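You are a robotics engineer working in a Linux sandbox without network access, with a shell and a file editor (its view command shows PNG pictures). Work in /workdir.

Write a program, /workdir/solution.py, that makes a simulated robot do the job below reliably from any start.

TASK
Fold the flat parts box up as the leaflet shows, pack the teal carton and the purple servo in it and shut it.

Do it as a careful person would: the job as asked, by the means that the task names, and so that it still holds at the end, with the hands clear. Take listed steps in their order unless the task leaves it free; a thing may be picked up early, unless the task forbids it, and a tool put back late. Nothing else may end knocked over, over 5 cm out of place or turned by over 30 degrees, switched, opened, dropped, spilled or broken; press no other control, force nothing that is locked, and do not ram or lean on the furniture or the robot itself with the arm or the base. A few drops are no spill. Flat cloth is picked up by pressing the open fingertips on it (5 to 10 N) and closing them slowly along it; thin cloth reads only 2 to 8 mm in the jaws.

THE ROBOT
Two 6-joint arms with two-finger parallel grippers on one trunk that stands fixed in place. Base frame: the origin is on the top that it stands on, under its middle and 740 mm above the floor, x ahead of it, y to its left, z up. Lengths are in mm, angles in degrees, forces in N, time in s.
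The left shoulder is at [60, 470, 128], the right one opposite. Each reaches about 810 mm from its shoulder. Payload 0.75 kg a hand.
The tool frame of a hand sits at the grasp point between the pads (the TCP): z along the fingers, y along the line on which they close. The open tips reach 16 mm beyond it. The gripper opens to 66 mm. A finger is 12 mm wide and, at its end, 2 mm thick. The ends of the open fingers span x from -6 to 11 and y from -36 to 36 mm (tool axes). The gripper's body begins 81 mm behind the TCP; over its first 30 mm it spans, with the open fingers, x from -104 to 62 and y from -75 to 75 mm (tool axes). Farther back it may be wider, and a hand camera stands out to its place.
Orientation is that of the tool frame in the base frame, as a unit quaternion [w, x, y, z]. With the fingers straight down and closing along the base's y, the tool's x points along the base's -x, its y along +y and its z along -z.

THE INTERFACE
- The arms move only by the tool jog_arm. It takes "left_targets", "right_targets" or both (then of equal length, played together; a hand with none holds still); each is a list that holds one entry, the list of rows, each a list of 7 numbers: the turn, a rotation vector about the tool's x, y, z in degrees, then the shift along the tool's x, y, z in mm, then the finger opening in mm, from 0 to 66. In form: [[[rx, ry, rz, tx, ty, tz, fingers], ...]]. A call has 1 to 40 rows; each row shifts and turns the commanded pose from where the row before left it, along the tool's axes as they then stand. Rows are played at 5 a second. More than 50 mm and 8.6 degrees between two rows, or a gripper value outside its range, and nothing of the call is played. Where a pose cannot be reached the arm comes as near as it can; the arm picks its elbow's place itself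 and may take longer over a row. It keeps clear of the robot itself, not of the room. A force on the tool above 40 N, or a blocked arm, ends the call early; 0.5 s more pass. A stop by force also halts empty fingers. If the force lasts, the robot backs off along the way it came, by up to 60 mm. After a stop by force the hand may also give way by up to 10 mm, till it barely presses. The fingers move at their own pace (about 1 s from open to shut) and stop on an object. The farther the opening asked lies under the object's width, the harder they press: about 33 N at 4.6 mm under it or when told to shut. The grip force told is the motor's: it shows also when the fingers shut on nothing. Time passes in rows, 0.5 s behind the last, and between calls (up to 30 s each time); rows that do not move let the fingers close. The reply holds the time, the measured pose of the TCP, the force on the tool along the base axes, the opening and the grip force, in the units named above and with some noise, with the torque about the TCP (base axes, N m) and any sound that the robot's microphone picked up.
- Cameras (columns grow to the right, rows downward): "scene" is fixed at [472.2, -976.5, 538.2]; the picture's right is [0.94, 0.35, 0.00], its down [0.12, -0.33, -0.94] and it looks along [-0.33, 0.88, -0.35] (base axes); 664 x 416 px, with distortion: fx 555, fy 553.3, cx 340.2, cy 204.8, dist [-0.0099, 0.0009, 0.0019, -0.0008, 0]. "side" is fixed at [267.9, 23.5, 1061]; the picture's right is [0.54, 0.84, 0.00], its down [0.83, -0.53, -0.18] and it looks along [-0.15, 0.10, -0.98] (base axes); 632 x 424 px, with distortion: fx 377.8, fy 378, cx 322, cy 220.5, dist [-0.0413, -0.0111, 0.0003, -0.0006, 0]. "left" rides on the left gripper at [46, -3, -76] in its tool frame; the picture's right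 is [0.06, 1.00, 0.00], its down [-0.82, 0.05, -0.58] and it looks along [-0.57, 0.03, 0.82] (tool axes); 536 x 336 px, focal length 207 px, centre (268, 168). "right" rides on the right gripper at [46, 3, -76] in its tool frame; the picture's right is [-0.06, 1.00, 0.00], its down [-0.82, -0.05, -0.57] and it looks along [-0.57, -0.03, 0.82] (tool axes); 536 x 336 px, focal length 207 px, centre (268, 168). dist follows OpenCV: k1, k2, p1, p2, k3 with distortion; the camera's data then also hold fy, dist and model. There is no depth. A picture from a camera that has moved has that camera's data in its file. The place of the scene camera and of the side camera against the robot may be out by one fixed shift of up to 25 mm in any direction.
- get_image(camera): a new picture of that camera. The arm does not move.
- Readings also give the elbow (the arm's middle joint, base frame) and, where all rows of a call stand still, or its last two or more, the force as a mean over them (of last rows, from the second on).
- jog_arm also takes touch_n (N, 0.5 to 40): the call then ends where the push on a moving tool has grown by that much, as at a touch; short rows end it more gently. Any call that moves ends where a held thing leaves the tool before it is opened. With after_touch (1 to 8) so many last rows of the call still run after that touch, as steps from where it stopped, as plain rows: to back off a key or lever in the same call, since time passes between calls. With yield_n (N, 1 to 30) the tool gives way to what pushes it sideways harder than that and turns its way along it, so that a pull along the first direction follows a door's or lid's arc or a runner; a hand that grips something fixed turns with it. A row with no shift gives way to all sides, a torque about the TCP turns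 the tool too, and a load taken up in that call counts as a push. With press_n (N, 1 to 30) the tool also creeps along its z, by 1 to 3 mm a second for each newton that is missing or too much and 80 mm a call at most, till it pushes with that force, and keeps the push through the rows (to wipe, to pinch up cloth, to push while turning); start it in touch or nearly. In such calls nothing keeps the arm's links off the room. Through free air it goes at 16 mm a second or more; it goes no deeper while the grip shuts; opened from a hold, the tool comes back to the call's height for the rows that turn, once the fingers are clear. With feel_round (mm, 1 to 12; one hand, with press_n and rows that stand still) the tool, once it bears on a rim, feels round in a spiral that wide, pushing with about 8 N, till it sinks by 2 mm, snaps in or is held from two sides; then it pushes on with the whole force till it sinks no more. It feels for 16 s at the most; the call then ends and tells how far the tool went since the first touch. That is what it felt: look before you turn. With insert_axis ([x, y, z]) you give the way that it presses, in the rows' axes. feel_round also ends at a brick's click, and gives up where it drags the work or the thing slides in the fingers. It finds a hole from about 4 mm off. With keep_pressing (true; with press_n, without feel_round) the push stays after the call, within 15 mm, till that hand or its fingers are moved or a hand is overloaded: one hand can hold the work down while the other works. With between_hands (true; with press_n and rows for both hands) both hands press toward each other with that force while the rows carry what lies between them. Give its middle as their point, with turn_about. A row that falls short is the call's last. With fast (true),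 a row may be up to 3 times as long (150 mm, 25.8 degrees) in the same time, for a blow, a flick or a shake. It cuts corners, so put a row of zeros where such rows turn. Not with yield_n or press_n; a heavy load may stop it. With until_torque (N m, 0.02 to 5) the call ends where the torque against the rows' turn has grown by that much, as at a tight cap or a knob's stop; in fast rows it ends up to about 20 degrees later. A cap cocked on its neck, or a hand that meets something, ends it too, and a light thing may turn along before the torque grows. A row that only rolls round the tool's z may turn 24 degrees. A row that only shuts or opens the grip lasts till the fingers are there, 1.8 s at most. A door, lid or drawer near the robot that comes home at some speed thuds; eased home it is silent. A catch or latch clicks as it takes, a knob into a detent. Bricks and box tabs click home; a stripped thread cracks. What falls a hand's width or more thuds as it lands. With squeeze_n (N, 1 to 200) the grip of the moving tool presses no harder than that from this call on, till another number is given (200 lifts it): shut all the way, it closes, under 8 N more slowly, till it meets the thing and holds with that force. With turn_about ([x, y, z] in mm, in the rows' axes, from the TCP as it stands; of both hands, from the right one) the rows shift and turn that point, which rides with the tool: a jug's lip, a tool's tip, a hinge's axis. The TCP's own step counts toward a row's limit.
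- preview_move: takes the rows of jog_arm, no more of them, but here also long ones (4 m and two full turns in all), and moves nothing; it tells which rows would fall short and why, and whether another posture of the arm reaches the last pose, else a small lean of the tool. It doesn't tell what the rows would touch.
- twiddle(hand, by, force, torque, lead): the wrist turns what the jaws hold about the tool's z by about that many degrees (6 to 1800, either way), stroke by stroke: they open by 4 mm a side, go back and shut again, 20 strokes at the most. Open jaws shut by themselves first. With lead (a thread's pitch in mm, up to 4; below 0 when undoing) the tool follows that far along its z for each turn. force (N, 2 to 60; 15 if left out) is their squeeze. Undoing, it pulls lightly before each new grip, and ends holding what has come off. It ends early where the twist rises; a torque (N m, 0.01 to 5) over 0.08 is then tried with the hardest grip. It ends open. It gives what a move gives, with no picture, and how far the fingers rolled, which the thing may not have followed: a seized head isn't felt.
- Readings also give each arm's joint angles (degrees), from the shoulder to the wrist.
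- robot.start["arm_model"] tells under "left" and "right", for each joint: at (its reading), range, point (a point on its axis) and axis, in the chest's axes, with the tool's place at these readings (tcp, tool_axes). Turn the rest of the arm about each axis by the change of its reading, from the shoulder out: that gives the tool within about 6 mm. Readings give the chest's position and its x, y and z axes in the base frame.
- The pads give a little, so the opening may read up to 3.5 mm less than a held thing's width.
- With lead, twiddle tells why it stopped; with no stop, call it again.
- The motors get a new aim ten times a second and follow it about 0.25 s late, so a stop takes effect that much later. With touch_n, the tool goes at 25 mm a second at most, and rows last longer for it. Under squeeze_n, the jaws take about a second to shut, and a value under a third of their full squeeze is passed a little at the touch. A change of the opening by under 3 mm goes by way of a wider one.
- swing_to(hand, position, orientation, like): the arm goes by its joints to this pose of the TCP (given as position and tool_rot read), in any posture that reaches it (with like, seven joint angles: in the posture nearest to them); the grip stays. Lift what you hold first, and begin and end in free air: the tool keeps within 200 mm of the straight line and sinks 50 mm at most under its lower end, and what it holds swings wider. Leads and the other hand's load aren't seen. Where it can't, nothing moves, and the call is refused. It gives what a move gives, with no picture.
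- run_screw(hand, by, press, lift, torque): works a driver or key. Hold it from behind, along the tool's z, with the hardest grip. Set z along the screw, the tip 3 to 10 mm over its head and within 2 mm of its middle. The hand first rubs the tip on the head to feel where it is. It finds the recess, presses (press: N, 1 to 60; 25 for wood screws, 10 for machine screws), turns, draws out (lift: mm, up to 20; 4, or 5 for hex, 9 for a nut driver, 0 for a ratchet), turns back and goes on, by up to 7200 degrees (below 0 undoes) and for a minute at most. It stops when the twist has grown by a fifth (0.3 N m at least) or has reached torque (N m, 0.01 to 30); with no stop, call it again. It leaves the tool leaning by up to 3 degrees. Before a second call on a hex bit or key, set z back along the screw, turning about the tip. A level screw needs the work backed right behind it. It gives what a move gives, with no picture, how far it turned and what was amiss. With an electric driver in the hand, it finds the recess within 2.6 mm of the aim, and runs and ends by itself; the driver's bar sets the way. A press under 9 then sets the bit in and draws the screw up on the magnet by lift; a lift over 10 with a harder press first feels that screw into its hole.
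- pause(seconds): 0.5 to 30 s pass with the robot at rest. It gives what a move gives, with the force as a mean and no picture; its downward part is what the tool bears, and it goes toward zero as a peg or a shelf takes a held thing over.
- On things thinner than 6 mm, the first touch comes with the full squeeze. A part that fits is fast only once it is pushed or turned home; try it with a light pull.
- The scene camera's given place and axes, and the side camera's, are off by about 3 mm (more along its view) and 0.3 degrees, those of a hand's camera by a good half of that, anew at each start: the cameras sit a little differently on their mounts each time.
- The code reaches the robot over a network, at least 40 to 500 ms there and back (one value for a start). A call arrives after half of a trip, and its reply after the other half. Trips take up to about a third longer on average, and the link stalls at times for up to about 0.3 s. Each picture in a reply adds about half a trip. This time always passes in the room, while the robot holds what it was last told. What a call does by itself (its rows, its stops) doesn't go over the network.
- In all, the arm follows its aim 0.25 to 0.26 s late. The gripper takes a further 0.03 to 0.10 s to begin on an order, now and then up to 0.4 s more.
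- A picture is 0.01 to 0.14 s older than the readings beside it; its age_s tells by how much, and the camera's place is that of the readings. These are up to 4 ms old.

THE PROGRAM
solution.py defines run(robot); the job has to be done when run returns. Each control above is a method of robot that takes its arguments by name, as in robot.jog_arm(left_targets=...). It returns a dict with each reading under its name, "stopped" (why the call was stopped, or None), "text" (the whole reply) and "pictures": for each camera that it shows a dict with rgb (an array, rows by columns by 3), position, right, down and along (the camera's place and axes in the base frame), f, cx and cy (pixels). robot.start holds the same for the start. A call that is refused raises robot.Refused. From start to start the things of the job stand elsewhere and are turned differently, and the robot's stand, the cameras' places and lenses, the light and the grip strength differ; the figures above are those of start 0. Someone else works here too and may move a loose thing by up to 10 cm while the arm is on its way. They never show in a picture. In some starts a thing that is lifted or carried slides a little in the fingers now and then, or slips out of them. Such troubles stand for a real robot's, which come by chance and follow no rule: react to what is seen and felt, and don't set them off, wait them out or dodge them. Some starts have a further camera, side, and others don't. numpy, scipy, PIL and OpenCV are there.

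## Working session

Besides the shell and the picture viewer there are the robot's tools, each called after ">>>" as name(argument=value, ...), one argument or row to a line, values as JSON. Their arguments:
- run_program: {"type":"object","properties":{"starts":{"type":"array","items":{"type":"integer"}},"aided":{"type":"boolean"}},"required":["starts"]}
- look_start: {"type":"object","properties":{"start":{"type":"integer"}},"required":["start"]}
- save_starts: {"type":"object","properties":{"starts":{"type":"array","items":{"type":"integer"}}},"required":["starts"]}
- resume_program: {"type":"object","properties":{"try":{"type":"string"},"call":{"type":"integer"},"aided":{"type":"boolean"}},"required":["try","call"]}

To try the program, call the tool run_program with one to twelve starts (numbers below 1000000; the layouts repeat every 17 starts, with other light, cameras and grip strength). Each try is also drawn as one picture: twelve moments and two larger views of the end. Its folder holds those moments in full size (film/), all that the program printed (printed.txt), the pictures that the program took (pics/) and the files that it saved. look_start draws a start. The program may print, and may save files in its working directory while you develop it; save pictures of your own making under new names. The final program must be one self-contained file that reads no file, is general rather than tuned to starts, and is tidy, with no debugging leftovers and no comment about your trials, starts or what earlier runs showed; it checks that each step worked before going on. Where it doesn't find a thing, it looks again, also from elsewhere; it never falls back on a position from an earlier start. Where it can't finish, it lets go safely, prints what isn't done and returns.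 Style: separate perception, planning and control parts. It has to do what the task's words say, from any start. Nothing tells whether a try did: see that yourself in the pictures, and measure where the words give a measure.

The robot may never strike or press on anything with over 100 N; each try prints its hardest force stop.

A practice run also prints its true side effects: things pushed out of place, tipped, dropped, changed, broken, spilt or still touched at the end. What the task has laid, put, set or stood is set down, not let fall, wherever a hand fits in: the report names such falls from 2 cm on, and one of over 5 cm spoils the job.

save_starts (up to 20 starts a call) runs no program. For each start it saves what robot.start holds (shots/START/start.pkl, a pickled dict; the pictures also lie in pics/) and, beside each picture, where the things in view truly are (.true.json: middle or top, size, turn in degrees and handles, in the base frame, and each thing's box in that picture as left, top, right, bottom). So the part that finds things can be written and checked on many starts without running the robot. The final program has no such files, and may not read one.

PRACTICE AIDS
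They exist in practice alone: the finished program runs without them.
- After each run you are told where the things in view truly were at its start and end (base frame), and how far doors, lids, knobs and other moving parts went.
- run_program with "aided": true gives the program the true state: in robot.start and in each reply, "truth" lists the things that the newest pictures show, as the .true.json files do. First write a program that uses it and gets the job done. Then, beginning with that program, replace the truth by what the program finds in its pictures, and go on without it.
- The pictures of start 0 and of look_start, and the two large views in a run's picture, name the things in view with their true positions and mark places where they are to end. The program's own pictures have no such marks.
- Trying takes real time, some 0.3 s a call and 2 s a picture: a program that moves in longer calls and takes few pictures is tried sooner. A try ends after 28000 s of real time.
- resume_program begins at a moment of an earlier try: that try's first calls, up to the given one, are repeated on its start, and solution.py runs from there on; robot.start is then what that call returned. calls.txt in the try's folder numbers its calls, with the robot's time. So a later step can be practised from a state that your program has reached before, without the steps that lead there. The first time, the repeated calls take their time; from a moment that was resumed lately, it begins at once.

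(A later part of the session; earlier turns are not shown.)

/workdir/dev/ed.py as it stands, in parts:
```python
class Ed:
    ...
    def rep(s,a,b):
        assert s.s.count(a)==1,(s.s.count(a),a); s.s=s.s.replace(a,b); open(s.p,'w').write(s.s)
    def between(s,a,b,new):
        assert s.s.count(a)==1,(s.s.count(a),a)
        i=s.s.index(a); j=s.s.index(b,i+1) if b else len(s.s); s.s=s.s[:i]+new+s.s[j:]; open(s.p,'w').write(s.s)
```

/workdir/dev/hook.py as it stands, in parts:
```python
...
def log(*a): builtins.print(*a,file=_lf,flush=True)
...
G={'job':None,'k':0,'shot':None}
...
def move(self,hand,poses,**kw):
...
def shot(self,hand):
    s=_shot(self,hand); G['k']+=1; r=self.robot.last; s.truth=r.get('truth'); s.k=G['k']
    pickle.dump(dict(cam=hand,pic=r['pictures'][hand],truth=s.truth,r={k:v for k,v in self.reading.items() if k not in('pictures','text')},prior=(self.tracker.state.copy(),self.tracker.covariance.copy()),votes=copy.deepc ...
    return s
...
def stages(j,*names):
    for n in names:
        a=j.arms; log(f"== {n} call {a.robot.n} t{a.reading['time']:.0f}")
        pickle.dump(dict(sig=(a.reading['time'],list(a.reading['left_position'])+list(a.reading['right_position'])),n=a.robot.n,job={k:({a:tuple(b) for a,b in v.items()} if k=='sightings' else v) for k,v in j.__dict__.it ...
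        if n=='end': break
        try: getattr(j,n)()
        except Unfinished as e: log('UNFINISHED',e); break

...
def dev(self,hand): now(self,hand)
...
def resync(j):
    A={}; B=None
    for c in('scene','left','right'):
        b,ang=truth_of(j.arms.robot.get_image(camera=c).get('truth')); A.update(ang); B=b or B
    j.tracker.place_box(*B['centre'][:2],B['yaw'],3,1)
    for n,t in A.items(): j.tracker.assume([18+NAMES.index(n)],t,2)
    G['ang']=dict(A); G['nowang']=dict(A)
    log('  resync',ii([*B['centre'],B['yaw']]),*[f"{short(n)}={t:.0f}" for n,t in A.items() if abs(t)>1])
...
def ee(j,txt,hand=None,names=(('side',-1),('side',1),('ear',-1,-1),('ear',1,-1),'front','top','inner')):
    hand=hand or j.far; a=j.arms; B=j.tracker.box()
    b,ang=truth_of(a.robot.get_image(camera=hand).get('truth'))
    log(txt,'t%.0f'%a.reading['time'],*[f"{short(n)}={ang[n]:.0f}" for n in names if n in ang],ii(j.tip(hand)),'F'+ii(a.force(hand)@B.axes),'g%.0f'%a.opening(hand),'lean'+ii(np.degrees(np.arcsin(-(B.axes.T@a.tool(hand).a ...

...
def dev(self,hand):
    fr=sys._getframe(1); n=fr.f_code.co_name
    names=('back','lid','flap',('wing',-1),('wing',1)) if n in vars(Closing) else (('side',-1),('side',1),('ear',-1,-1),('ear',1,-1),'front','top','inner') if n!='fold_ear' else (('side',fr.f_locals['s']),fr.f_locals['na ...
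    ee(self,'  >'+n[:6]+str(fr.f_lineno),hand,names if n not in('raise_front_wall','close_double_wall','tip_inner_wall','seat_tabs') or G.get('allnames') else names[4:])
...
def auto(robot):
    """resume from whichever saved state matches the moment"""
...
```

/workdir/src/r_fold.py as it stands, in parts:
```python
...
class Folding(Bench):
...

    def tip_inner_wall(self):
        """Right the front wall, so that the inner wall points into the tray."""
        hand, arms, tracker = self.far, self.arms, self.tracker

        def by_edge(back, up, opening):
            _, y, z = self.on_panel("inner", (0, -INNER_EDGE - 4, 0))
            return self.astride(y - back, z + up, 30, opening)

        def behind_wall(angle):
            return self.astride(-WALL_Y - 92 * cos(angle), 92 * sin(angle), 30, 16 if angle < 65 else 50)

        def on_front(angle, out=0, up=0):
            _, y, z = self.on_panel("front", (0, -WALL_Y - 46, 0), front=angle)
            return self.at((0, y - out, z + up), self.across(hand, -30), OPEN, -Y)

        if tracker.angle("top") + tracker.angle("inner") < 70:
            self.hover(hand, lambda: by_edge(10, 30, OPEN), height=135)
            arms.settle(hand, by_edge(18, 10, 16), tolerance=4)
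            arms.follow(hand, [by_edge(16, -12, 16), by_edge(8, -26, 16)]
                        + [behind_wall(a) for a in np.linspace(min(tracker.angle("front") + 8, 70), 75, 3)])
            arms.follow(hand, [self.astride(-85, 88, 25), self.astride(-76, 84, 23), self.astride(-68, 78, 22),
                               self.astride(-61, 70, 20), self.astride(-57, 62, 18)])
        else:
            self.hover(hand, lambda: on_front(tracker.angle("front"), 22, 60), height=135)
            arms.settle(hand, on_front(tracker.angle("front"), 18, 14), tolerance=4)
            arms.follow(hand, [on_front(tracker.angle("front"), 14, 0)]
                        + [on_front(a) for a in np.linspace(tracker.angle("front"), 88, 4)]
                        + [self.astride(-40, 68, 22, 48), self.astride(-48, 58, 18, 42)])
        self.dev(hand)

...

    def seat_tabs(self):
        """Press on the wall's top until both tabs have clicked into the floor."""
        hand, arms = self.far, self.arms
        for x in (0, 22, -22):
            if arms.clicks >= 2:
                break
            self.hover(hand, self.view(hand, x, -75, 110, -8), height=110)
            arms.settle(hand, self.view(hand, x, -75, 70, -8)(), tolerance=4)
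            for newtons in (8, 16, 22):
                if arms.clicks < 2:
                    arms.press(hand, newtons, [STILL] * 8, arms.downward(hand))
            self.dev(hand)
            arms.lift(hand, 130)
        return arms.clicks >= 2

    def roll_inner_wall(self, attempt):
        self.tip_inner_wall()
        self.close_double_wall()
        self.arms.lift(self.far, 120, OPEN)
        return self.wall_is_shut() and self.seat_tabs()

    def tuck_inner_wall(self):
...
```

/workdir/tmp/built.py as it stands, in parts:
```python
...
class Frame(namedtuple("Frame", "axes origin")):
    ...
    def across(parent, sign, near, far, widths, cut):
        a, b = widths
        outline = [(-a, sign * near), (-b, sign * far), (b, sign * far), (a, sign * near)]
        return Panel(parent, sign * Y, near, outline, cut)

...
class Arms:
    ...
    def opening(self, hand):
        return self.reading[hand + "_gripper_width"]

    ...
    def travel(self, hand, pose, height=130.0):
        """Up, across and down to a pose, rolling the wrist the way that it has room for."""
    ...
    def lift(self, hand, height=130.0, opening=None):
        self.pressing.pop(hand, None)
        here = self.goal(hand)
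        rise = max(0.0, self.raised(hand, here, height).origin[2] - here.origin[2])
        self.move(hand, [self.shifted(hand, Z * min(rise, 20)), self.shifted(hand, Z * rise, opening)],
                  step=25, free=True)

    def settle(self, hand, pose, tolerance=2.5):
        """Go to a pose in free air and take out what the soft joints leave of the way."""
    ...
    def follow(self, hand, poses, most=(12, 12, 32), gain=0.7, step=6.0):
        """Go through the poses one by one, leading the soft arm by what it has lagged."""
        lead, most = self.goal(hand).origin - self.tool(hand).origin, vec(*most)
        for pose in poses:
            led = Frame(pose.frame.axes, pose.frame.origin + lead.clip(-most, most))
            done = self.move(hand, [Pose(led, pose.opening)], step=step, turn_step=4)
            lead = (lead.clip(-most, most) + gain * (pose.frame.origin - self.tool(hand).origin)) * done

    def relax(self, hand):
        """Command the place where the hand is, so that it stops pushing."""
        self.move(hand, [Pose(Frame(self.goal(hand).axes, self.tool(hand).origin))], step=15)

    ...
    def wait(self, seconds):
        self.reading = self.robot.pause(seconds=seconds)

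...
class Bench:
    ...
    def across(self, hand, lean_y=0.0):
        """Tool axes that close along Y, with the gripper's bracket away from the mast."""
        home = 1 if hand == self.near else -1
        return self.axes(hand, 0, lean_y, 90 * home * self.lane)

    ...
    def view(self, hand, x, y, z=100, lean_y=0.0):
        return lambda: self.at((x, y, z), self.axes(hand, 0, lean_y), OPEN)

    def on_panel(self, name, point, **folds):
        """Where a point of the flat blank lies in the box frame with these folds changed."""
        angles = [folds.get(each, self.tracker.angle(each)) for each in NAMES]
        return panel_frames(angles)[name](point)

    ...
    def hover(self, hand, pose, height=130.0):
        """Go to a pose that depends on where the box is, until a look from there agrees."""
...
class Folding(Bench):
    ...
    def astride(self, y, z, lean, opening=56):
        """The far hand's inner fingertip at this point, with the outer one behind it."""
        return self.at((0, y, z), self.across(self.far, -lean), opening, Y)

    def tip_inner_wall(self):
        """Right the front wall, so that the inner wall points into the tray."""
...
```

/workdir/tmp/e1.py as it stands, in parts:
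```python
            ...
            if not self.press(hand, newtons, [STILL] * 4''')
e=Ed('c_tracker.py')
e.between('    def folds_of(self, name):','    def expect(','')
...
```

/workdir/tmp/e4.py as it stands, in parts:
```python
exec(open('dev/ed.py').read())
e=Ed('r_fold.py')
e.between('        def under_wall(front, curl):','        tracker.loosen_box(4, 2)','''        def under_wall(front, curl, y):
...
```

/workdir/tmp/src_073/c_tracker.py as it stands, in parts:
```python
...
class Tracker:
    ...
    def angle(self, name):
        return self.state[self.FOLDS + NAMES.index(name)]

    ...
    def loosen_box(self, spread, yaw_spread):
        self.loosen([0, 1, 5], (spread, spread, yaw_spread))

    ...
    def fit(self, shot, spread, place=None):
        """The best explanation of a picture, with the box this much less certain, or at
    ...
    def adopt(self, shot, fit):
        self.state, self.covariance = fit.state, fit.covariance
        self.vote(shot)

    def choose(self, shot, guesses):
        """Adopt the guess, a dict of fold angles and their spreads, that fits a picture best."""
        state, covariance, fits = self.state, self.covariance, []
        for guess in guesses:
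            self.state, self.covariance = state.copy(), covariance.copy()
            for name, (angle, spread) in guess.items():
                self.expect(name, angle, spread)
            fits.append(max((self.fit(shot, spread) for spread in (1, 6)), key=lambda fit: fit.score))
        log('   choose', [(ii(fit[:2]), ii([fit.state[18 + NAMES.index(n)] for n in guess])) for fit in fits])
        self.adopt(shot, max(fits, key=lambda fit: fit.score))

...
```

```bash
cd /workdir; for s in 69 75 82 71 76; do W=150 N=14 dev/C 073_start$s "tuck_inner" | sed '/== tip_tray/,$d'; done; grep -h ">close_170" runs/073_start{68,79}/log.txt | head -8
```

```text
# 073_start69
== tuck_inner_wall call 337 t508
 L52l 70/134 (160 -127 181) T(160 -127 -179)
 >tip_in1676 t525 front=90 top=69 inner=15 (-1 -83 56) F(1 -16 7) g55 lean(0 -19) T(160 -126 2 -179 0)
 >close_1686 t528 front=88 top=96 inner=31 (3 -78 34) F(-2 3 7) g59 lean(-0 -15) T(160 -126 2 -179 0)
 >close_1694 t530 front=89 top=97 inner=48 (2 -73 25) F(2 -9 5) g38 lean(-0 -7) T(159 -124 2 -179 0)
 >close_1697 t531 front=89 top=97 inner=56 (0 -70 14) F(2 -11 3) g35 lean(-0 -3) T(159 -124 2 -179 0)
 >close_1697 t532 front=89 top=97 inner=58 (-0 -70 5) F(2 -12 1) g35 lean(-0 -2) T(159 -124 2 -179 0)
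 >close_1697 t533 front=89 top=97 inner=58 (-0 -70 5) F(0 0 2) g35 lean(-0 -1) T(159 -124 2 -179 0)
 >close_1701 t541 front=90 top=71 inner=109 (-1 -80 5) F(-3 12 1) g8 lean(-0 0) T(160 -124 2 -179 0)
 >close_1704 t542 front=90 top=71 inner=109 (-1 -81 5) F(-2 10 2) g8 lean(-0 0) T(160 -124 2 -179 0)
 choose [('(23 48)', '(90 80 100)'), ('(14 59)', '(47 31 66)'), ('(12 54)', '(48 53 35)')]
 L54l 78/160 (158 -127 181) T(160 -124 -179) front=90/90 top=77/80 inner=102/100
 SOUND heard: click, click
#376 seat_tabs1729 F (2 -79 60) lag(1 -1 4) F(-2 11 10) g66 heard: click, click
# 073_start75
== tuck_inner_wall call 287 t502
 L46l 75/153 (159 -127 182) T(156 -125 -179) top=9/3
 >tip_in1676 t522 front=90 top=71 inner=23 (-1 -82 57) F(0 -13 4) g56 lean(0 -19) T(156 -125 2 -179 0)
 >close_1686 t526 front=90 top=98 inner=28 (3 -78 33) F(-0 2 7) g58 lean(0 -15) T(156 -125 2 -179 0)
 >close_1694 t529 front=90 top=97 inner=48 (-0 -75 22) F(1 -7 3) g43 lean(0 -6) T(156 -125 2 -179 0)
 >close_1697 t530 front=90 top=98 inner=53 (-1 -74 17) F(3 -24 5) g35 lean(0 -1) T(156 -125 2 -179 0)
 >close_1697 t532 front=90 top=98 inner=54 (-3 -73 9) F(3 -30 10) g36 lean(0 1) T(156 -126 2 180 0)
 >close_1697 t533 front=90 top=98 inner=54 (-3 -72 9) F(2 -20 16) g36 lean(0 1) T(156 -127 1 180 0)
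 >close_1701 t538 front=90 top=72 inner=108 (-5 -85 9) F(-0 -10 3) g8 lean(0 1) T(157 -128 2 179 0)
 >close_1704 t539 front=90 top=75 inner=105 (-5 -85 9) F(-2 4 6) g9 lean(1 1) T(157 -128 2 179 0)
 choose [('(24 49)', '(90 80 100)'), ('(17 52)', '(48 32 67)'), ('(20 59)', '(47 53 40)')]
 L48l 69/161 (160 -126 181) T(157 -127 179) front=90/90 top=80/80 inner=99/100
 SOUND heard: click, click
#326 seat_tabs1729 F (2 -78 61) lag(2 1 4) F(-1 11 10) g66 heard: click, click
# 073_start82
== tuck_inner_wall call 221 t410
 L34r 72/158 (159 125 -1) T(160 114 1) front=46/52 top=8/-2
 >tip_in1676 t430 front=90 top=71 inner=20 (2 -81 57) F(-2 -16 5) g55 lean(-1 -17) T(160 114 2 1 0)
 >close_1686 t434 front=88 top=97 inner=31 (-3 -77 35) F(1 4 9) g58 lean(-1 -14) T(160 114 2 1 0)
 >close_1694 t437 front=89 top=97 inner=55 (-2 -75 22) F(-2 -12 2) g38 lean(-1 -6) T(160 113 2 1 0)
 >close_1697 t439 front=89 top=97 inner=57 (0 -71 15) F(-2 -14 2) g34 lean(-1 -1) T(160 113 2 1 0)
 >close_1697 t440 front=89 top=97 inner=60 (0 -71 7) F(-2 -14 1) g34 lean(-1 0) T(160 113 2 1 0)
 >close_1697 t442 front=89 top=97 inner=59 (1 -70 5) F(-2 -15 1) g34 lean(-1 0) T(160 113 2 1 0)
 >close_1701 t446 front=90 top=71 inner=109 (2 -80 5) F(2 12 10) g8 lean(-1 0) T(160 113 2 1 0)
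 >close_1704 t448 front=90 top=71 inner=109 (2 -80 5) F(1 11 9) g8 lean(-1 0) T(160 113 2 1 0)
 choose [('(21 46)', '(90 80 100)'), ('(12 50)', '(48 32 66)'), ('(11 51)', '(49 53 38)')]
 L36r 74/167 (161 125 -1) T(160 113 1) front=90/90 top=78/80 inner=101/100
 SOUND heard: click, click
#263 seat_tabs1729 F (-1 -78 61) lag(-1 1 4) F(3 14 9) g66 heard: click, click
# 073_start71
== tuck_inner_wall call 327 t479
 L50l 68/144 (160 -126 181) T(157 -121 180) top=12/3
 >tip_in1676 t496 front=90 top=71 inner=26 (-2 -81 56) F(1 -14 6) g56 lean(0 -18) T(157 -121 2 179 0)
 >close_1686 t499 front=89 top=97 inner=30 (3 -79 32) F(-1 0 6) g58 lean(0 -15) T(157 -121 2 179 0)
 >close_1694 t501 front=89 top=98 inner=44 (3 -77 28) F(4 -21 10) g40 lean(-0 -6) T(157 -120 2 179 0)
 !349 stopped in row 3 (left hand): the held thing left the tool; 
#349 close_double_wall1696 F (1 -77 21) lag(0 0 0) F(-3 18 0) g48 q(79 39 68 1 71 76) stopped in row 3 (left hand): the held thing left the tool; the 
 >close_1697 t502 front=89 top=96 inner=48 (1 -77 21) F(-3 18 0) g48 lean(-0 -4) T(157 -121 2 178 0)
 >close_1697 t505 front=87 top=80 inner=62 (-1 -72 15) F(1 -14 4) g43 lean(0 -1) T(157 -123 2 178 0)
 >close_1697 t506 front=88 top=78 inner=71 (-1 -73 11) F(3 -24 12) g36 lean(0 -1) T(157 -125 2 177 0)
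 >close_1701 t509 front=88 top=77 inner=74 (2 -79 11) F(-4 20 -1) g35 lean(-0 -0) T(156 -119 2 179 0)
 >close_1704 t511 front=88 top=77 inner=75 (3 -80 11) F(-3 21 -1) g35 lean(-0 -1) T(156 -119 2 180 0)
 choose [('(22 53)', '(90 80 100)'), ('(27 53)', '(52 31 66)'), ('(27 53)', '(50 53 45)')]
 L52l 45/105 (160 -117 181) T(157 -119 180) front=51/53 top=56/31 inner=42/65
# 073_start76
== tuck_inner_wall call 254 t478
 L43l 70/142 (160 -122 181) T(153 -113 -178) top=11/3
 >tip_in1676 t499 front=90 top=70 inner=18 (-2 -82 57) F(1 -16 6) g55 lean(0 -19) T(153 -112 2 -178 0)
 >close_1686 t503 front=89 top=97 inner=30 (2 -77 35) F(-0 5 8) g58 lean(1 -15) T(153 -112 2 -178 0)
 >close_1694 t506 front=89 top=97 inner=53 (2 -75 24) F(1 -10 3) g38 lean(0 -7) T(153 -110 2 -178 0)
 >close_1697 t507 front=89 top=97 inner=56 (1 -70 16) F(2 -12 3) g34 lean(0 -3) T(153 -110 2 -178 0)
 >close_1697 t509 front=89 top=97 inner=57 (0 -70 8) F(3 -14 4) g34 lean(0 -2) T(153 -110 2 -178 0)
 >close_1697 t510 front=89 top=97 inner=57 (-0 -70 8) F(2 -18 9) g34 lean(0 -1) T(153 -110 2 -178 0)
 >close_1701 t515 front=89 top=74 inner=97 (-0 -77 8) F(-0 6 8) g17 lean(0 -1) T(153 -111 2 -178 0)
 >close_1704 t517 front=89 top=74 inner=98 (-0 -78 8) F(-2 13 8) g17 lean(0 -1) T(153 -111 2 -178 0)
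 choose [('(14 57)', '(90 80 100)'), ('(21 45)', '(53 40 71)'), ('(21 45)', '(52 57 55)')]
 L45l 45/105 (163 -116 183) T(152 -109 -177) front=51/52 top=57/57 inner=55/54
 >tip_in1676 t538 front=82 top=57 inner=55 (-3 -67 54) F(1 -15 0) g42 lean(0 -18) T(153 -109 2 -178 0)
 >close_1686 t543 front=71 top=35 inner=84 (-1 -72 44) F(-2 11 23) g60 lean(1 -19) T(152 -109 1 -178 0)
  >close_1701 t532 front=88 top=76 inner=76 (-1 -75 6) F(2 18 -0) g34 lean(-0 -1) T(156 110 2 -2 0)
  >close_1704 t534 front=88 top=76 inner=76 (-1 -76 6) F(-0 8 1) g34 lean(-0 -1) T(156 109 2 -3 0)
  >close_1701 t641 front=0 top=122 inner=60 (1 -82 7) F(3 13 4) g0 lean(-0 0) T(157 111 2 -2 0)
  >close_1704 t642 front=0 top=122 inner=60 (1 -82 7) F(2 11 4) g0 lean(-0 0) T(157 111 2 -2 0)
  >close_1701 t675 front=5 top=124 inner=59 (1 -80 7) F(3 10 8) g0 lean(-0 -0) T(157 111 2 -2 0)
  >close_1704 t677 front=5 top=124 inner=59 (1 -80 7) F(3 9 6) g0 lean(-0 -0) T(157 111 2 -2 0)
  >close_1701 t710 front=12 top=54 inner=34 (0 -79 6) F(2 13 6) g0 lean(-0 -0) T(157 111 2 -2 0)
  >close_1704 t711 front=12 top=54 inner=34 (0 -79 6) F(3 12 6) g0 lean(-0 -0) T(157 111 2 -2 0)
```

```bash
cd /workdir; grep -h "== tuck_inner" runs/073_start{77,79,68,71,76}/log.txt; cat > solution.py <<'E'
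exec(open('/workdir/dev/hook.py').read())
def close(self):
    hand, arms = self.far, self.arms
    def d(t): ee(self,t,names=('front','top','inner'))
    arms.follow(hand, [self.astride(-54, self.tip(hand, Y)[2] - 14, 14, 58) for _ in range(1)], most=(8, 8, 32))
    arms.follow(hand, [self.astride(-54, 42, 14, 58)], most=(8, 8, 32))
    arms.follow(hand, [self.astride(-53, 38, 10, 48), self.astride(-54, 28, 6, 38)], most=(8, 6, 15)); d('a')
    for z in (17, 7, 5):
        arms.follow(hand, [self.astride(-53, z, z / 8, 34)], most=(8, 4, 32))
    d('low')
    arms.relax(hand)
    arms.move(hand, [self.astride(y, self.tip(hand)[2], 0, 87 + y) for y in range(-57, -78, -4)] + [Pose(None, 0), STILL]); d('pinch')
    log('grip force',arms.reading[hand+'_gripper_force'])
    if arms.opening(hand)>10.5: arms.wait(3); d('wait')
    for lean in (5,10,15,0,-6,10,0,12):
        if arms.opening(hand)<10.5: break
        y=-83+arms.opening(hand)/2
        arms.move(hand,[self.at((0,y,self.tip(hand)[2]),self.across(hand,-lean),0),STILL],turn_step=3); d('rock%d'%lean)
    return
def run(robot):
    G['maxfails']=6; G['quiet']=1
    j,st=auto(robot); resync(j)
    j.tip_inner_wall(); close(j)
E
```

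```text
== tuck_inner_wall call 286 t447
== tuck_inner_wall call 276 t480
== tuck_inner_wall call 300 t500
== tuck_inner_wall call 327 t479
== tuck_inner_wall call 254 t478
```

>>> resume_program(
  try="073_start77",
  call=286,
  aided=true,
)

```text
start 77: the program ran to its end; ended at 485 s after 35 calls; force stops 2, the hardest at 56 N; side effects: post box front is still touched; post box inner is still touched; post box right side is still touched; picture: runs/074_start77/film.png
truly, at the start (base frame, mm): flat parts box middle [96.0, -182.0, 2.0], turned 155.0 degrees; teal carton middle [53.0, 169.0, 8.0], turned -158.0 degrees; flat parts box inside top [95.0, -184.0, 3.0], turned 155.0 degrees; purple servo middle [104.0, 89.0, 10.0], turned 180.0 degrees; white basket middle [325.0, 215.0, 30.0], turned -90.0 degrees; red t-shirt middle [337.0, 197.0, 40.0]; box leaflet middle [445.0, -191.0, 133.0], turned -86.0 degrees; flat parts box left back ear middle [159.0, -331.0, 2.0], turned to 0.0 degrees (shut 90.0, open 0.0); flat parts box left lid wing middle [101.0, -428.0, 2.0], turned to 0.0 degrees (shut 90.0, open 0.0); flat parts box left side middle [205.0, -234.0, 2.0], turned to -0.0 degrees (shut 90.0, open 0.0); folded blue t-shirt middle [320.0, -728.0, 31.0], turned -89.0 degrees; folded blue t-shirt middle [329.0, -723.0, 10.0], turned -91.0 degrees; flat parts box left front ear middle [251.0, -137.0, 2.0], turned to -0.0 degrees (shut 90.0, open 0.0)
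truly, at the end (base frame, mm): flat parts box middle [154.0, -126.0, 2.0], turned 180.0 degrees; teal carton middle [53.0, 169.0, 8.0], turned -158.0 degrees; flat parts box inside top [154.0, -128.0, 3.0], turned 180.0 degrees; purple servo middle [97.0, 276.0, 10.0], turned 97.0 degrees; flat parts box front wall middle [154.0, -44.0, 31.0], turned to 89.9 degrees (shut 90.0, open 0.0); flat parts box inner wall middle [154.0, -51.0, 33.0], turned to 109.4 degrees (shut 90.0, open 0.0); flat parts box right side middle [63.0, -126.0, 31.0], turned to 89.7 degrees (shut 90.0, open 0.0); flat parts box wall top middle [154.0, -47.0, 61.0], turned to 69.3 degrees (shut 90.0, open 0.0); flat parts box left front ear middle [216.0, -47.0, 30.0], turned to 89.6 degrees (shut 90.0, open 0.0); flat parts box right back ear middle [92.0, -207.0, 31.0], turned to 84.0 degrees (shut 90.0, open 0.0); flat parts box right front ear middle [92.0, -47.0, 31.0], turned to 89.6 degrees (shut 90.0, open 0.0); flat parts box left side middle [245.0, -126.0, 31.0], turned to 91.3 degrees (shut 90.0, open 0.0); flat parts box back wall middle [154.0, -237.0, 2.0], turned to 0.1 degrees (shut 90.0, open 0.0); flat parts box left back ear middle [216.0, -205.0, 30.0], turned to 88.6 degrees (shut 90.0, open 0.0); flat parts box right lid wing middle [45.0, -345.0, 2.0], turned to 0.4 degrees (shut 90.0, open 0.0); flat parts box lid middle [154.0, -342.0, 2.0], turned to -0.1 degrees (shut 90.0, open 0.0)
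truly, parts that move: flat parts box left back ear turns from 90 (shut) to 0 (open) degrees: 0 at the start, -72.5 to 160.8 on the way, 88.6 at the end; flat parts box left lid wing turns from 90 (shut) to 0 (open) degrees: 0 at the start, 0 to 0.1 on the way, 0.1 at the end; flat parts box left side turns from 90 (shut) to 0 (open) degrees: -0 at the start, -0 to 160.6 on the way, 91.3 at the end; flat parts box left front ear turns from 90 (shut) to 0 (open) degrees: -0 at the start, -72.2 to 152.6 on the way, 89.6 at the end; flat parts box back wall turns from 90 (shut) to 0 (open) degrees: -0 at the start, -2.8 to 0.7 on the way, 0.1 at the end; flat parts box front wall turns from 90 (shut) to 0 (open) degrees: -0 at the start, -0.1 to 90.5 on the way, 89.9 at the end; flat parts box right side turns from 90 (shut) to 0 (open) degrees: -0 at the start, -0 to 153.5 on the way, 89.7 at the end; flat parts box lid turns from 90 (shut) to 0 (open) degrees: -0 at the start, -0.4 to 0.4 on the way, -0.1 at the end
```

>>> resume_program(
  try="073_start76",
  call=254,
  aided=true,
)

```text
start 76: the program ran to its end; ended at 513 s after 31 calls; force stops 3, the hardest at 48 N; side effects: post box is still touched; picture: runs/075_start76/film.png
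truly, at the start (base frame, mm): flat parts box middle [158.0, -139.0, 2.0], turned 165.0 degrees; teal carton middle [0.0, 168.0, 8.0], turned 103.0 degrees; flat parts box inside top [158.0, -140.0, 3.0], turned 165.0 degrees; purple servo middle [161.0, 150.0, 10.0], turned -47.0 degrees; flat parts box left front ear middle [302.0, -65.0, 2.0], turned to -0.0 degrees (shut 90.0, open 0.0); red t-shirt middle [337.0, 247.0, 40.0]; flat parts box front wall middle [186.0, -32.0, 2.0], turned to -0.0 degrees (shut 90.0, open 0.0); flat parts box wall top middle [194.0, 0.0, 2.0], turned to -0.0 degrees (shut 90.0, open 0.0); flat parts box left side middle [275.0, -169.0, 2.0], turned to 0.0 degrees (shut 90.0, open 0.0); box leaflet middle [460.0, -190.0, 133.0], turned -84.0 degrees; flat parts box inner wall middle [202.0, 31.0, 2.0], turned to -0.0 degrees (shut 90.0, open 0.0); white basket middle [325.0, 265.0, 30.0], turned -90.0 degrees; flat parts box left back ear middle [248.0, -273.0, 2.0], turned to 0.0 degrees (shut 90.0, open 0.0); flat parts box right front ear middle [69.0, -4.0, 2.0], turned to -0.0 degrees (shut 90.0, open 0.0); flat parts box back wall middle [130.0, -246.0, 2.0], turned to -0.0 degrees (shut 90.0, open 0.0); flat parts box right side middle [42.0, -108.0, 2.0], turned to -0.0 degrees (shut 90.0, open 0.0)
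truly, at the end (base frame, mm): flat parts box middle [212.0, -170.0, 2.0], turned -178.0 degrees; teal carton middle [0.0, 168.0, 8.0], turned 103.0 degrees; flat parts box inside top [212.0, -172.0, 3.0], turned -178.0 degrees; purple servo middle [161.0, 150.0, 10.0], turned -47.0 degrees; flat parts box front wall middle [209.0, -59.0, 2.0], turned to 0.0 degrees (shut 90.0, open 0.0); flat parts box right side middle [121.0, -173.0, 31.0], turned to 90.7 degrees (shut 90.0, open 0.0); flat parts box wall top middle [208.0, -27.0, 2.0], turned to 0.0 degrees (shut 90.0, open 0.0); flat parts box left front ear middle [277.0, -81.0, 34.0], turned to 72.2 degrees (shut 90.0, open 0.0); flat parts box right front ear middle [118.0, -65.0, 31.0], turned to 0.6 degrees (shut 90.0, open 0.0); flat parts box inner wall middle [207.0, 5.0, 2.0], turned to 0.0 degrees (shut 90.0, open 0.0); flat parts box left side middle [308.0, -167.0, 30.0], turned to 82.3 degrees (shut 90.0, open 0.0); flat parts box right back ear middle [153.0, -252.0, 30.0], turned to 85.9 degrees (shut 90.0, open 0.0); flat parts box left back ear middle [281.0, -246.0, 34.0], turned to 90.6 degrees (shut 90.0, open 0.0); flat parts box back wall middle [215.0, -281.0, 2.0], turned to -0.0 degrees (shut 90.0, open 0.0); flat parts box right lid wing middle [109.0, -393.0, 2.0], turned to 0.4 degrees (shut 90.0, open 0.0); box leaflet middle [460.0, -190.0, 133.0], turned -84.0 degrees
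truly, parts that move: flat parts box left front ear turns from 90 (shut) to 0 (open) degrees: -0 at the start, -78.1 to 131.3 on the way, 72.2 at the end; flat parts box front wall turns from 90 (shut) to 0 (open) degrees: -0 at the start, -0.1 to 3.3 on the way, 0 at the end; flat parts box wall top turns from 90 (shut) to 0 (open) degrees: -0 at the start, -0.1 to 0.1 on the way, 0 at the end; flat parts box left side turns from 90 (shut) to 0 (open) degrees: 0 at the start, 0 to 161 on the way, 82.3 at the end; flat parts box inner wall turns from 90 (shut) to 0 (open) degrees: -0 at the start, -0 to -0 on the way, 0 at the end; flat parts box left back ear turns from 90 (shut) to 0 (open) degrees: 0 at the start, -78.1 to 163.2 on the way, 90.6 at the end; flat parts box right front ear turns from 90 (shut) to 0 (open) degrees: -0 at the start, -67.3 to 1.2 on the way, 0.6 at the end; flat parts box back wall turns from 90 (shut) to 0 (open) degrees: -0 at the start, -2.3 to 0.1 on the way, -0 at the end
```

```bash
cd /workdir; cat runs/074*/log.txt runs/075*/log.txt | cut -c1-150
```

```text
auto (1.8827756377319935, '/workdir/runs/073_start77/state_tuck_inner_wall.pkl')
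reaim left (11 2 20) (-0 3 -1)
  resync (155 -125 2 -179) s+=89 e++=84 s-=92 e--=88 e+-=86 front=46 top=11 inner=1 e-+=89
  >tip_in1676 t466 front=90 top=70 inner=17 (-1 -81 58) F(2 -16 7) g56 lean(1 -21) T(155 -124 2 -179 0)
a t471 front=89 top=97 inner=48 (2 -68 25) F(2 -10 3) g38 lean(1 -9) T(155 -123 2 -179 0)
low t475 front=89 top=96 inner=58 (0 -65 6) F(3 -15 1) g34 lean(1 -3) T(155 -123 2 -179 0)
pinch t479 front=89 top=75 inner=96 (1 -73 6) F(-1 14 -4) g17 lean(1 -1) T(154 -123 2 -179 0)
grip force 18.0
wait t482 front=89 top=72 inner=101 (1 -74 6) F(-1 11 -3) g16 lean(1 -1) T(154 -123 2 -179 0)
rock5 t484 front=90 top=69 inner=109 (-2 -74 7) F(-2 6 5) g10 lean(1 -5) T(154 -126 2 180 0)
auto (14.196457354838271, '/workdir/runs/073_start76/state_tuck_inner_wall.pkl')
reaim left (12 -0 22) (1 2 -0)
  resync (213 -179 2 -178) s+=91 e--=72 e++=86 s-=82 e-+=91
   !263 stopped in row 4 (left hand): the force on the tool passed i
#263 tip_inner_wall1666 F (-0 -224 4) lag(0 0 0) F(-0 2 -3) g19 q(66 14 122 35 19 34) stopped in row 4 (left hand): the force on the tool passed its l
   !264 stopped in row 5 (left hand): the force on the tool passed i
#264 tip_inner_wall1666 F (0 -224 3) lag(0 0 0) F(1 -1 2) g16 q(66 14 122 36 19 34) stopped in row 5 (left hand): the force on the tool passed its lim
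  >tip_in1676 t498 front=0 top=-0 inner=0 (1 -84 53) F(4 -15 -1) g56 lean(0 -18) T(213 -179 2 -178 0)
a t504 front=0 top=-0 inner=0 (-1 -72 25) F(5 -22 -1) g38 lean(0 -6) T(213 -179 2 -178 0)
low t508 front=0 top=-0 inner=0 (-0 -70 5) F(-2 9 3) g34 lean(0 -1) T(213 -179 2 -178 0)
pinch t512 front=0 top=0 inner=0 (1 -80 3) F(-6 25 4) g0 lean(0 -0) T(212 -170 2 -178 0)
grip force 21.6
```

```bash
cd /workdir; python3 - <<'E'
exec(open('dev/ed.py').read()); e=Ed('r_fold.py')
e.between("    def tip_inner_wall(self):","    def seat_tabs(self):",'''    def on_inner_wall(self, slope):
        """Astride the double wall, with the inner wall at this angle from the front wall."""
        y, z = -76 + 37 * sin(slope), 61 - 37 * cos(slope)
        return self.astride(y, z, np.interp(slope, (35, 90, 180), (8, 16, 25)), np.interp(slope, (35, 80), (38, 52)))

    def tip_inner_wall(self):
        """Right the front wall and turn the inner wall down into the tray."""
        hand, arms, tracker = self.far, self.arms, self.tracker

        def by_edge(back, up, opening):
            _, y, z = self.on_panel("inner", (0, -INNER_EDGE - 4, 0))
            return self.astride(y - back, z + up, 30, opening)

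        def behind_wall(angle):
            return self.astride(-WALL_Y - 92 * cos(angle), 92 * sin(angle), 30, 16 if angle < 65 else 50)

        def on_front(angle, out=0, up=0):
            _, y, z = self.on_panel("front", (0, -WALL_Y - 46, 0), front=angle)
            return self.at((0, y - out, z + up), self.across(hand, -30), OPEN, -Y)

        if tracker.angle("top") + tracker.angle("inner") < 70:
            self.hover(hand, lambda: by_edge(10, 30, OPEN), height=135)
            arms.settle(hand, by_edge(18, 10, 16), tolerance=4)
            arms.follow(hand, [by_edge(16, -12, 16), by_edge(8, -26, 16)]
                        + [behind_wall(a) for a in np.linspace(min(tracker.angle("front") + 8, 70), 75, 3)]
                        + [self.on_inner_wall(slope) for slope in (190, 160, 130, 105)])
        else:
            self.hover(hand, lambda: on_front(tracker.angle("front"), 22, 60), height=135)
            arms.settle(hand, on_front(tracker.angle("front"), 18, 14), tolerance=4)
            arms.follow(hand, [on_front(tracker.angle("front"), 14, 0)]
                        + [on_front(a) for a in np.linspace(tracker.angle("front"), 90, 4)]
                        + [self.astride(-32, 66, 22, 52)])
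        self.dev(hand)
        arms.follow(hand, [self.astride(-37, 55, 15, 46)], most=(8, 12, 20))
        self.dev(hand)
        for slope in (62, 48, 36):
            arms.follow(hand, [self.on_inner_wall(slope)], most=(8, 8, 24))
            self.dev(hand)

    def pinch_double_wall(self, z):
        """Squeeze the two walls together. Rocking the hand lifts the tabs over the floor."""
        hand, arms = self.far, self.arms

        def pinch(lean, opening=0, gap=None):
            y = -WALL_Y - BOARD / 2 + (gap or arms.opening(hand)) / 2
            return self.at((0, y, z), self.across(hand, -lean), opening)

        arms.move(hand, [pinch(0, gap, gap) for gap in (30, 26, 22, 18)] + [pinch(0, 0, 14), STILL])
        self.dev(hand)
        for lean in (5, 10, -3, 7, -3, 10):
            if arms.opening(hand) < 11:
                break
            arms.move(hand, [pinch(lean), STILL], turn_step=3)
            self.dev(hand)
        return arms.opening(hand) < 11

    def close_double_wall(self):
        hand, arms = self.far, self.arms
        for z in (20, 5):
            arms.follow(hand, [self.astride(-53, z + 8, 3, 38)] + [self.astride(-53, z, 0, 38)] * 2, most=(8, 6, 30))
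            self.dev(hand)
            if self.tip(hand)[2] > 40:
                return False
            if self.pinch_double_wall(self.tip(hand)[2]):
                arms.move(hand, [STILL, Pose(None, 0), STILL], squeeze_n=5)
                self.dev(hand)
                arms.relax(hand)
                arms.move(hand, [Pose(None, 40), STILL, STILL], squeeze_n=200)
                return True
        return False

    def wall_is_shut(self, likely):
        """Look whether the double wall has stayed shut or has sprung open again."""
        tracker = self.tracker
        tracker.loosen_box(5, 2)
        tracker.covered = [("ear", s, -1) for s in (-1, 1)]
        self.arms.travel(self.far, self.view(self.far, 0, -75, 125, -8)(), height=125)
        shut = [{"front": (90, 1), "top": (80, 1), "inner": (100, 1)}] if likely else []
        tracker.choose(self.arms.shot(self.far), shut + [{"front": (50, 5), "top": (35, 8), "inner": (68, 6)},
                                                         {"front": (50, 5), "top": (56, 6), "inner": (48, 12)}])
        return tracker.angle("front") > 80

''')
e.rep('''        self.close_double_wall()
        self.arms.lift(self.far, 120, OPEN)
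        return self.wall_is_shut() and self.seat_tabs()
''','''        closed = self.close_double_wall()
        self.arms.move(self.far, [Pose(None, 46), STILL])
        self.arms.lift(self.far, 125, OPEN)
        return self.wall_is_shut(closed) and self.seat_tabs()
''')
e.rep('''                arms.relax(hand)
                arms.move(hand, [Pose(None, 40), STILL, STILL], squeeze_n=200)
''','''                arms.relax(hand)
                arms.move(hand, [Pose(None, 30)], squeeze_n=200)
''')
e=Ed('c_tracker.py')
e.rep("        self.adopt(shot, max(fits, key=lambda fit: fit.score))","        self.adopt(shot, max(fits, key=lambda fit: fit.score - 0.2 * fit.count))")
E
cat > solution.py <<'E'
exec(open('/workdir/dev/hook.py').read())
def run(robot):
    G['maxfails']=6; G['quiet']=1
    j,st=auto(robot); resync(j)
    stages(j,'tuck_inner_wall')
E
```

```text
(no output)
```

>>> resume_program(
  try="073_start77",
  call=286,
  aided=true,
)

```text
start 77: the program ran to its end; ended at 512 s after 65 calls; force stops 0; side effects: post box right side is still touched; picture: runs/076_start77/film.png
truly, at the start (base frame, mm): flat parts box middle [96.0, -182.0, 2.0], turned 155.0 degrees; teal carton middle [53.0, 169.0, 8.0], turned -158.0 degrees; flat parts box inside top [95.0, -184.0, 3.0], turned 155.0 degrees; purple servo middle [104.0, 89.0, 10.0], turned 180.0 degrees; white basket middle [325.0, 215.0, 30.0], turned -90.0 degrees; red t-shirt middle [337.0, 197.0, 40.0]; box leaflet middle [445.0, -191.0, 133.0], turned -86.0 degrees; flat parts box left back ear middle [159.0, -331.0, 2.0], turned to 0.0 degrees (shut 90.0, open 0.0); flat parts box left lid wing middle [101.0, -428.0, 2.0], turned to 0.0 degrees (shut 90.0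, open 0.0); flat parts box left side middle [205.0, -234.0, 2.0], turned to -0.0 degrees (shut 90.0, open 0.0); folded blue t-shirt middle [320.0, -728.0, 31.0], turned -89.0 degrees; folded blue t-shirt middle [329.0, -723.0, 10.0], turned -91.0 degrees; flat parts box left front ear middle [251.0, -137.0, 2.0], turned to -0.0 degrees (shut 90.0, open 0.0)
truly, at the end (base frame, mm): flat parts box middle [157.0, -130.0, 2.0], turned 177.0 degrees; teal carton middle [53.0, 169.0, 8.0], turned -158.0 degrees; flat parts box inside top [157.0, -132.0, 3.0], turned 177.0 degrees; purple servo middle [97.0, 276.0, 10.0], turned 97.0 degrees; flat parts box right side middle [65.0, -126.0, 31.0], turned to 89.5 degrees (shut 90.0, open 0.0); flat parts box wall top middle [161.0, -52.0, 60.0], turned to 80.5 degrees (shut 90.0, open 0.0); flat parts box right back ear middle [91.0, -208.0, 31.0], turned to 84.0 degrees (shut 90.0, open 0.0); flat parts box inner wall middle [161.0, -56.0, 32.0], turned to 98.7 degrees (shut 90.0, open 0.0); flat parts box front wall middle [161.0, -48.0, 31.0], turned to 89.6 degrees (shut 90.0, open 0.0); flat parts box right front ear middle [99.0, -49.0, 31.0], turned to 89.6 degrees (shut 90.0, open 0.0); flat parts box left front ear middle [222.0, -55.0, 30.0], turned to 89.6 degrees (shut 90.0, open 0.0); flat parts box back wall middle [152.0, -241.0, 2.0], turned to 0.1 degrees (shut 90.0, open 0.0); flat parts box left side middle [248.0, -135.0, 31.0], turned to 91.3 degrees (shut 90.0, open 0.0); flat parts box left back ear middle [215.0, -212.0, 30.0], turned to 88.5 degrees (shut 90.0, open 0.0); flat parts box right lid wing middle [37.0, -344.0, 2.0], turned to 0.3 degrees (shut 90.0, open 0.0); flat parts box lid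 middle [146.0, -346.0, 2.0], turned to -0.1 degrees (shut 90.0, open 0.0)
truly, parts that move: flat parts box left back ear turns from 90 (shut) to 0 (open) degrees: 0 at the start, 0 to 88.6 on the way, 88.5 at the end; flat parts box left lid wing turns from 90 (shut) to 0 (open) degrees: 0 at the start, 0 to 0 on the way, 0 at the end; flat parts box left side turns from 90 (shut) to 0 (open) degrees: -0 at the start, -0 to 91.9 on the way, 91.3 at the end; flat parts box left front ear turns from 90 (shut) to 0 (open) degrees: -0 at the start, -0 to 90.1 on the way, 89.6 at the end; flat parts box right side turns from 90 (shut) to 0 (open) degrees: 89.2 at the start, 89.1 to 90 on the way, 89.5 at the end; flat parts box right back ear turns from 90 (shut) to 0 (open) degrees: 84 at the start, 84 to 84 on the way, 84 at the end; flat parts box right front ear turns from 90 (shut) to 0 (open) degrees: 86.4 at the start, 86.4 to 90.1 on the way, 89.6 at the end; flat parts box front wall turns from 90 (shut) to 0 (open) degrees: 46 at the start, 46 to 90.5 on the way, 89.6 at the end
```

```bash
cd /workdir; W=140 dev/C 076 tuck
```

```text
# 076_start77
== tuck_inner_wall call 290 t447
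 >tip_in1680 t466 front=90 top=66 inner=11 (-1 -63 66) F(3 -15 2) g52 lean(1 -20) T(155 -124 2 -179 0)
 >tip_in1682 t467 front=90 top=70 inner=27 (-1 -59 55) F(2 -17 8) g47 lean(1 -17) T(155 -124 2 -179 0)
 >tip_in1685 t468 front=87 top=89 inner=35 (2 -61 36) F(1 -12 3) g46 lean(1 -14) T(155 -124 2 -179 0)
 >tip_in1685 t470 front=88 top=93 inner=38 (3 -65 34) F(1 -7 2) g42 lean(1 -13) T(155 -124 2 -179 0)
 >tip_in1685 t471 front=88 top=96 inner=47 (3 -69 29) F(3 -10 2) g39 lean(1 -11) T(155 -124 2 -179 0)
 >close_1708 t474 front=89 top=97 inner=52 (-2 -67 19) F(1 -9 3) g38 lean(1 -3) T(155 -124 2 -179 0)
 >pinch_1696 t476 front=89 top=92 inner=70 (-4 -69 19) F(-2 12 -3) g22 lean(1 -1) T(156 -125 2 180 0)
 >pinch_1701 t477 front=89 top=84 inner=82 (-5 -70 20) F(-3 8 5) g19 lean(1 -5) T(156 -126 2 180 0)
 >pinch_1701 t479 front=89 top=81 inner=86 (-5 -71 21) F(-2 5 6) g18 lean(1 -10) T(156 -126 2 180 0)
 >pinch_1701 t481 front=90 top=79 inner=88 (-4 -70 23) F(3 -22 -2) g18 lean(1 2) T(156 -126 3 180 1)
 >pinch_1701 t483 front=90 top=70 inner=106 (-5 -72 24) F(-2 2 10) g12 lean(1 -7) T(156 -127 2 179 0)
 >pinch_1701 t485 front=90 top=69 inner=106 (-5 -73 24) F(2 -20 -3) g12 lean(1 2) T(156 -127 2 179 1)
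 >pinch_1701 t487 front=90 top=70 inner=109 (-6 -72 23) F(-3 11 6) g13 lean(1 -11) T(156 -127 2 179 0)
 >close_1708 t490 front=90 top=70 inner=109 (1 -70 5) F(2 -13 0) g38 lean(1 -2) T(156 -127 2 179 0)
 >pinch_1696 t492 front=90 top=70 inner=110 (-4 -70 7) F(-2 9 7) g9 lean(1 -1) T(157 -131 2 177 0)
 >close_1713 t493 front=90 top=75 inner=106 (-4 -70 7) F(-2 10 5) g10 lean(1 -1) T(157 -131 2 177 0)
 choose [('(79 171)', '(90 80 100)'), ('(57 132)', '(40 25 64)'), ('(53 133)', '(41 57 56)')]
 L3l 80/171 (156 -129 -182) T(157 -130 177) front=90/90 top=77/80 inner=102/100
 SOUND heard: click, click
#349 seat_tabs1740 F (-0 -74 61) lag(-1 3 3) F(-2 8 13) g66 heard: click, click
 >seat_t1741 t510 front=90 top=80 inner=99 (-0 -74 61) F(-2 8 13) g66 lean(1 -11) T(157 -130 2 177 0)
```

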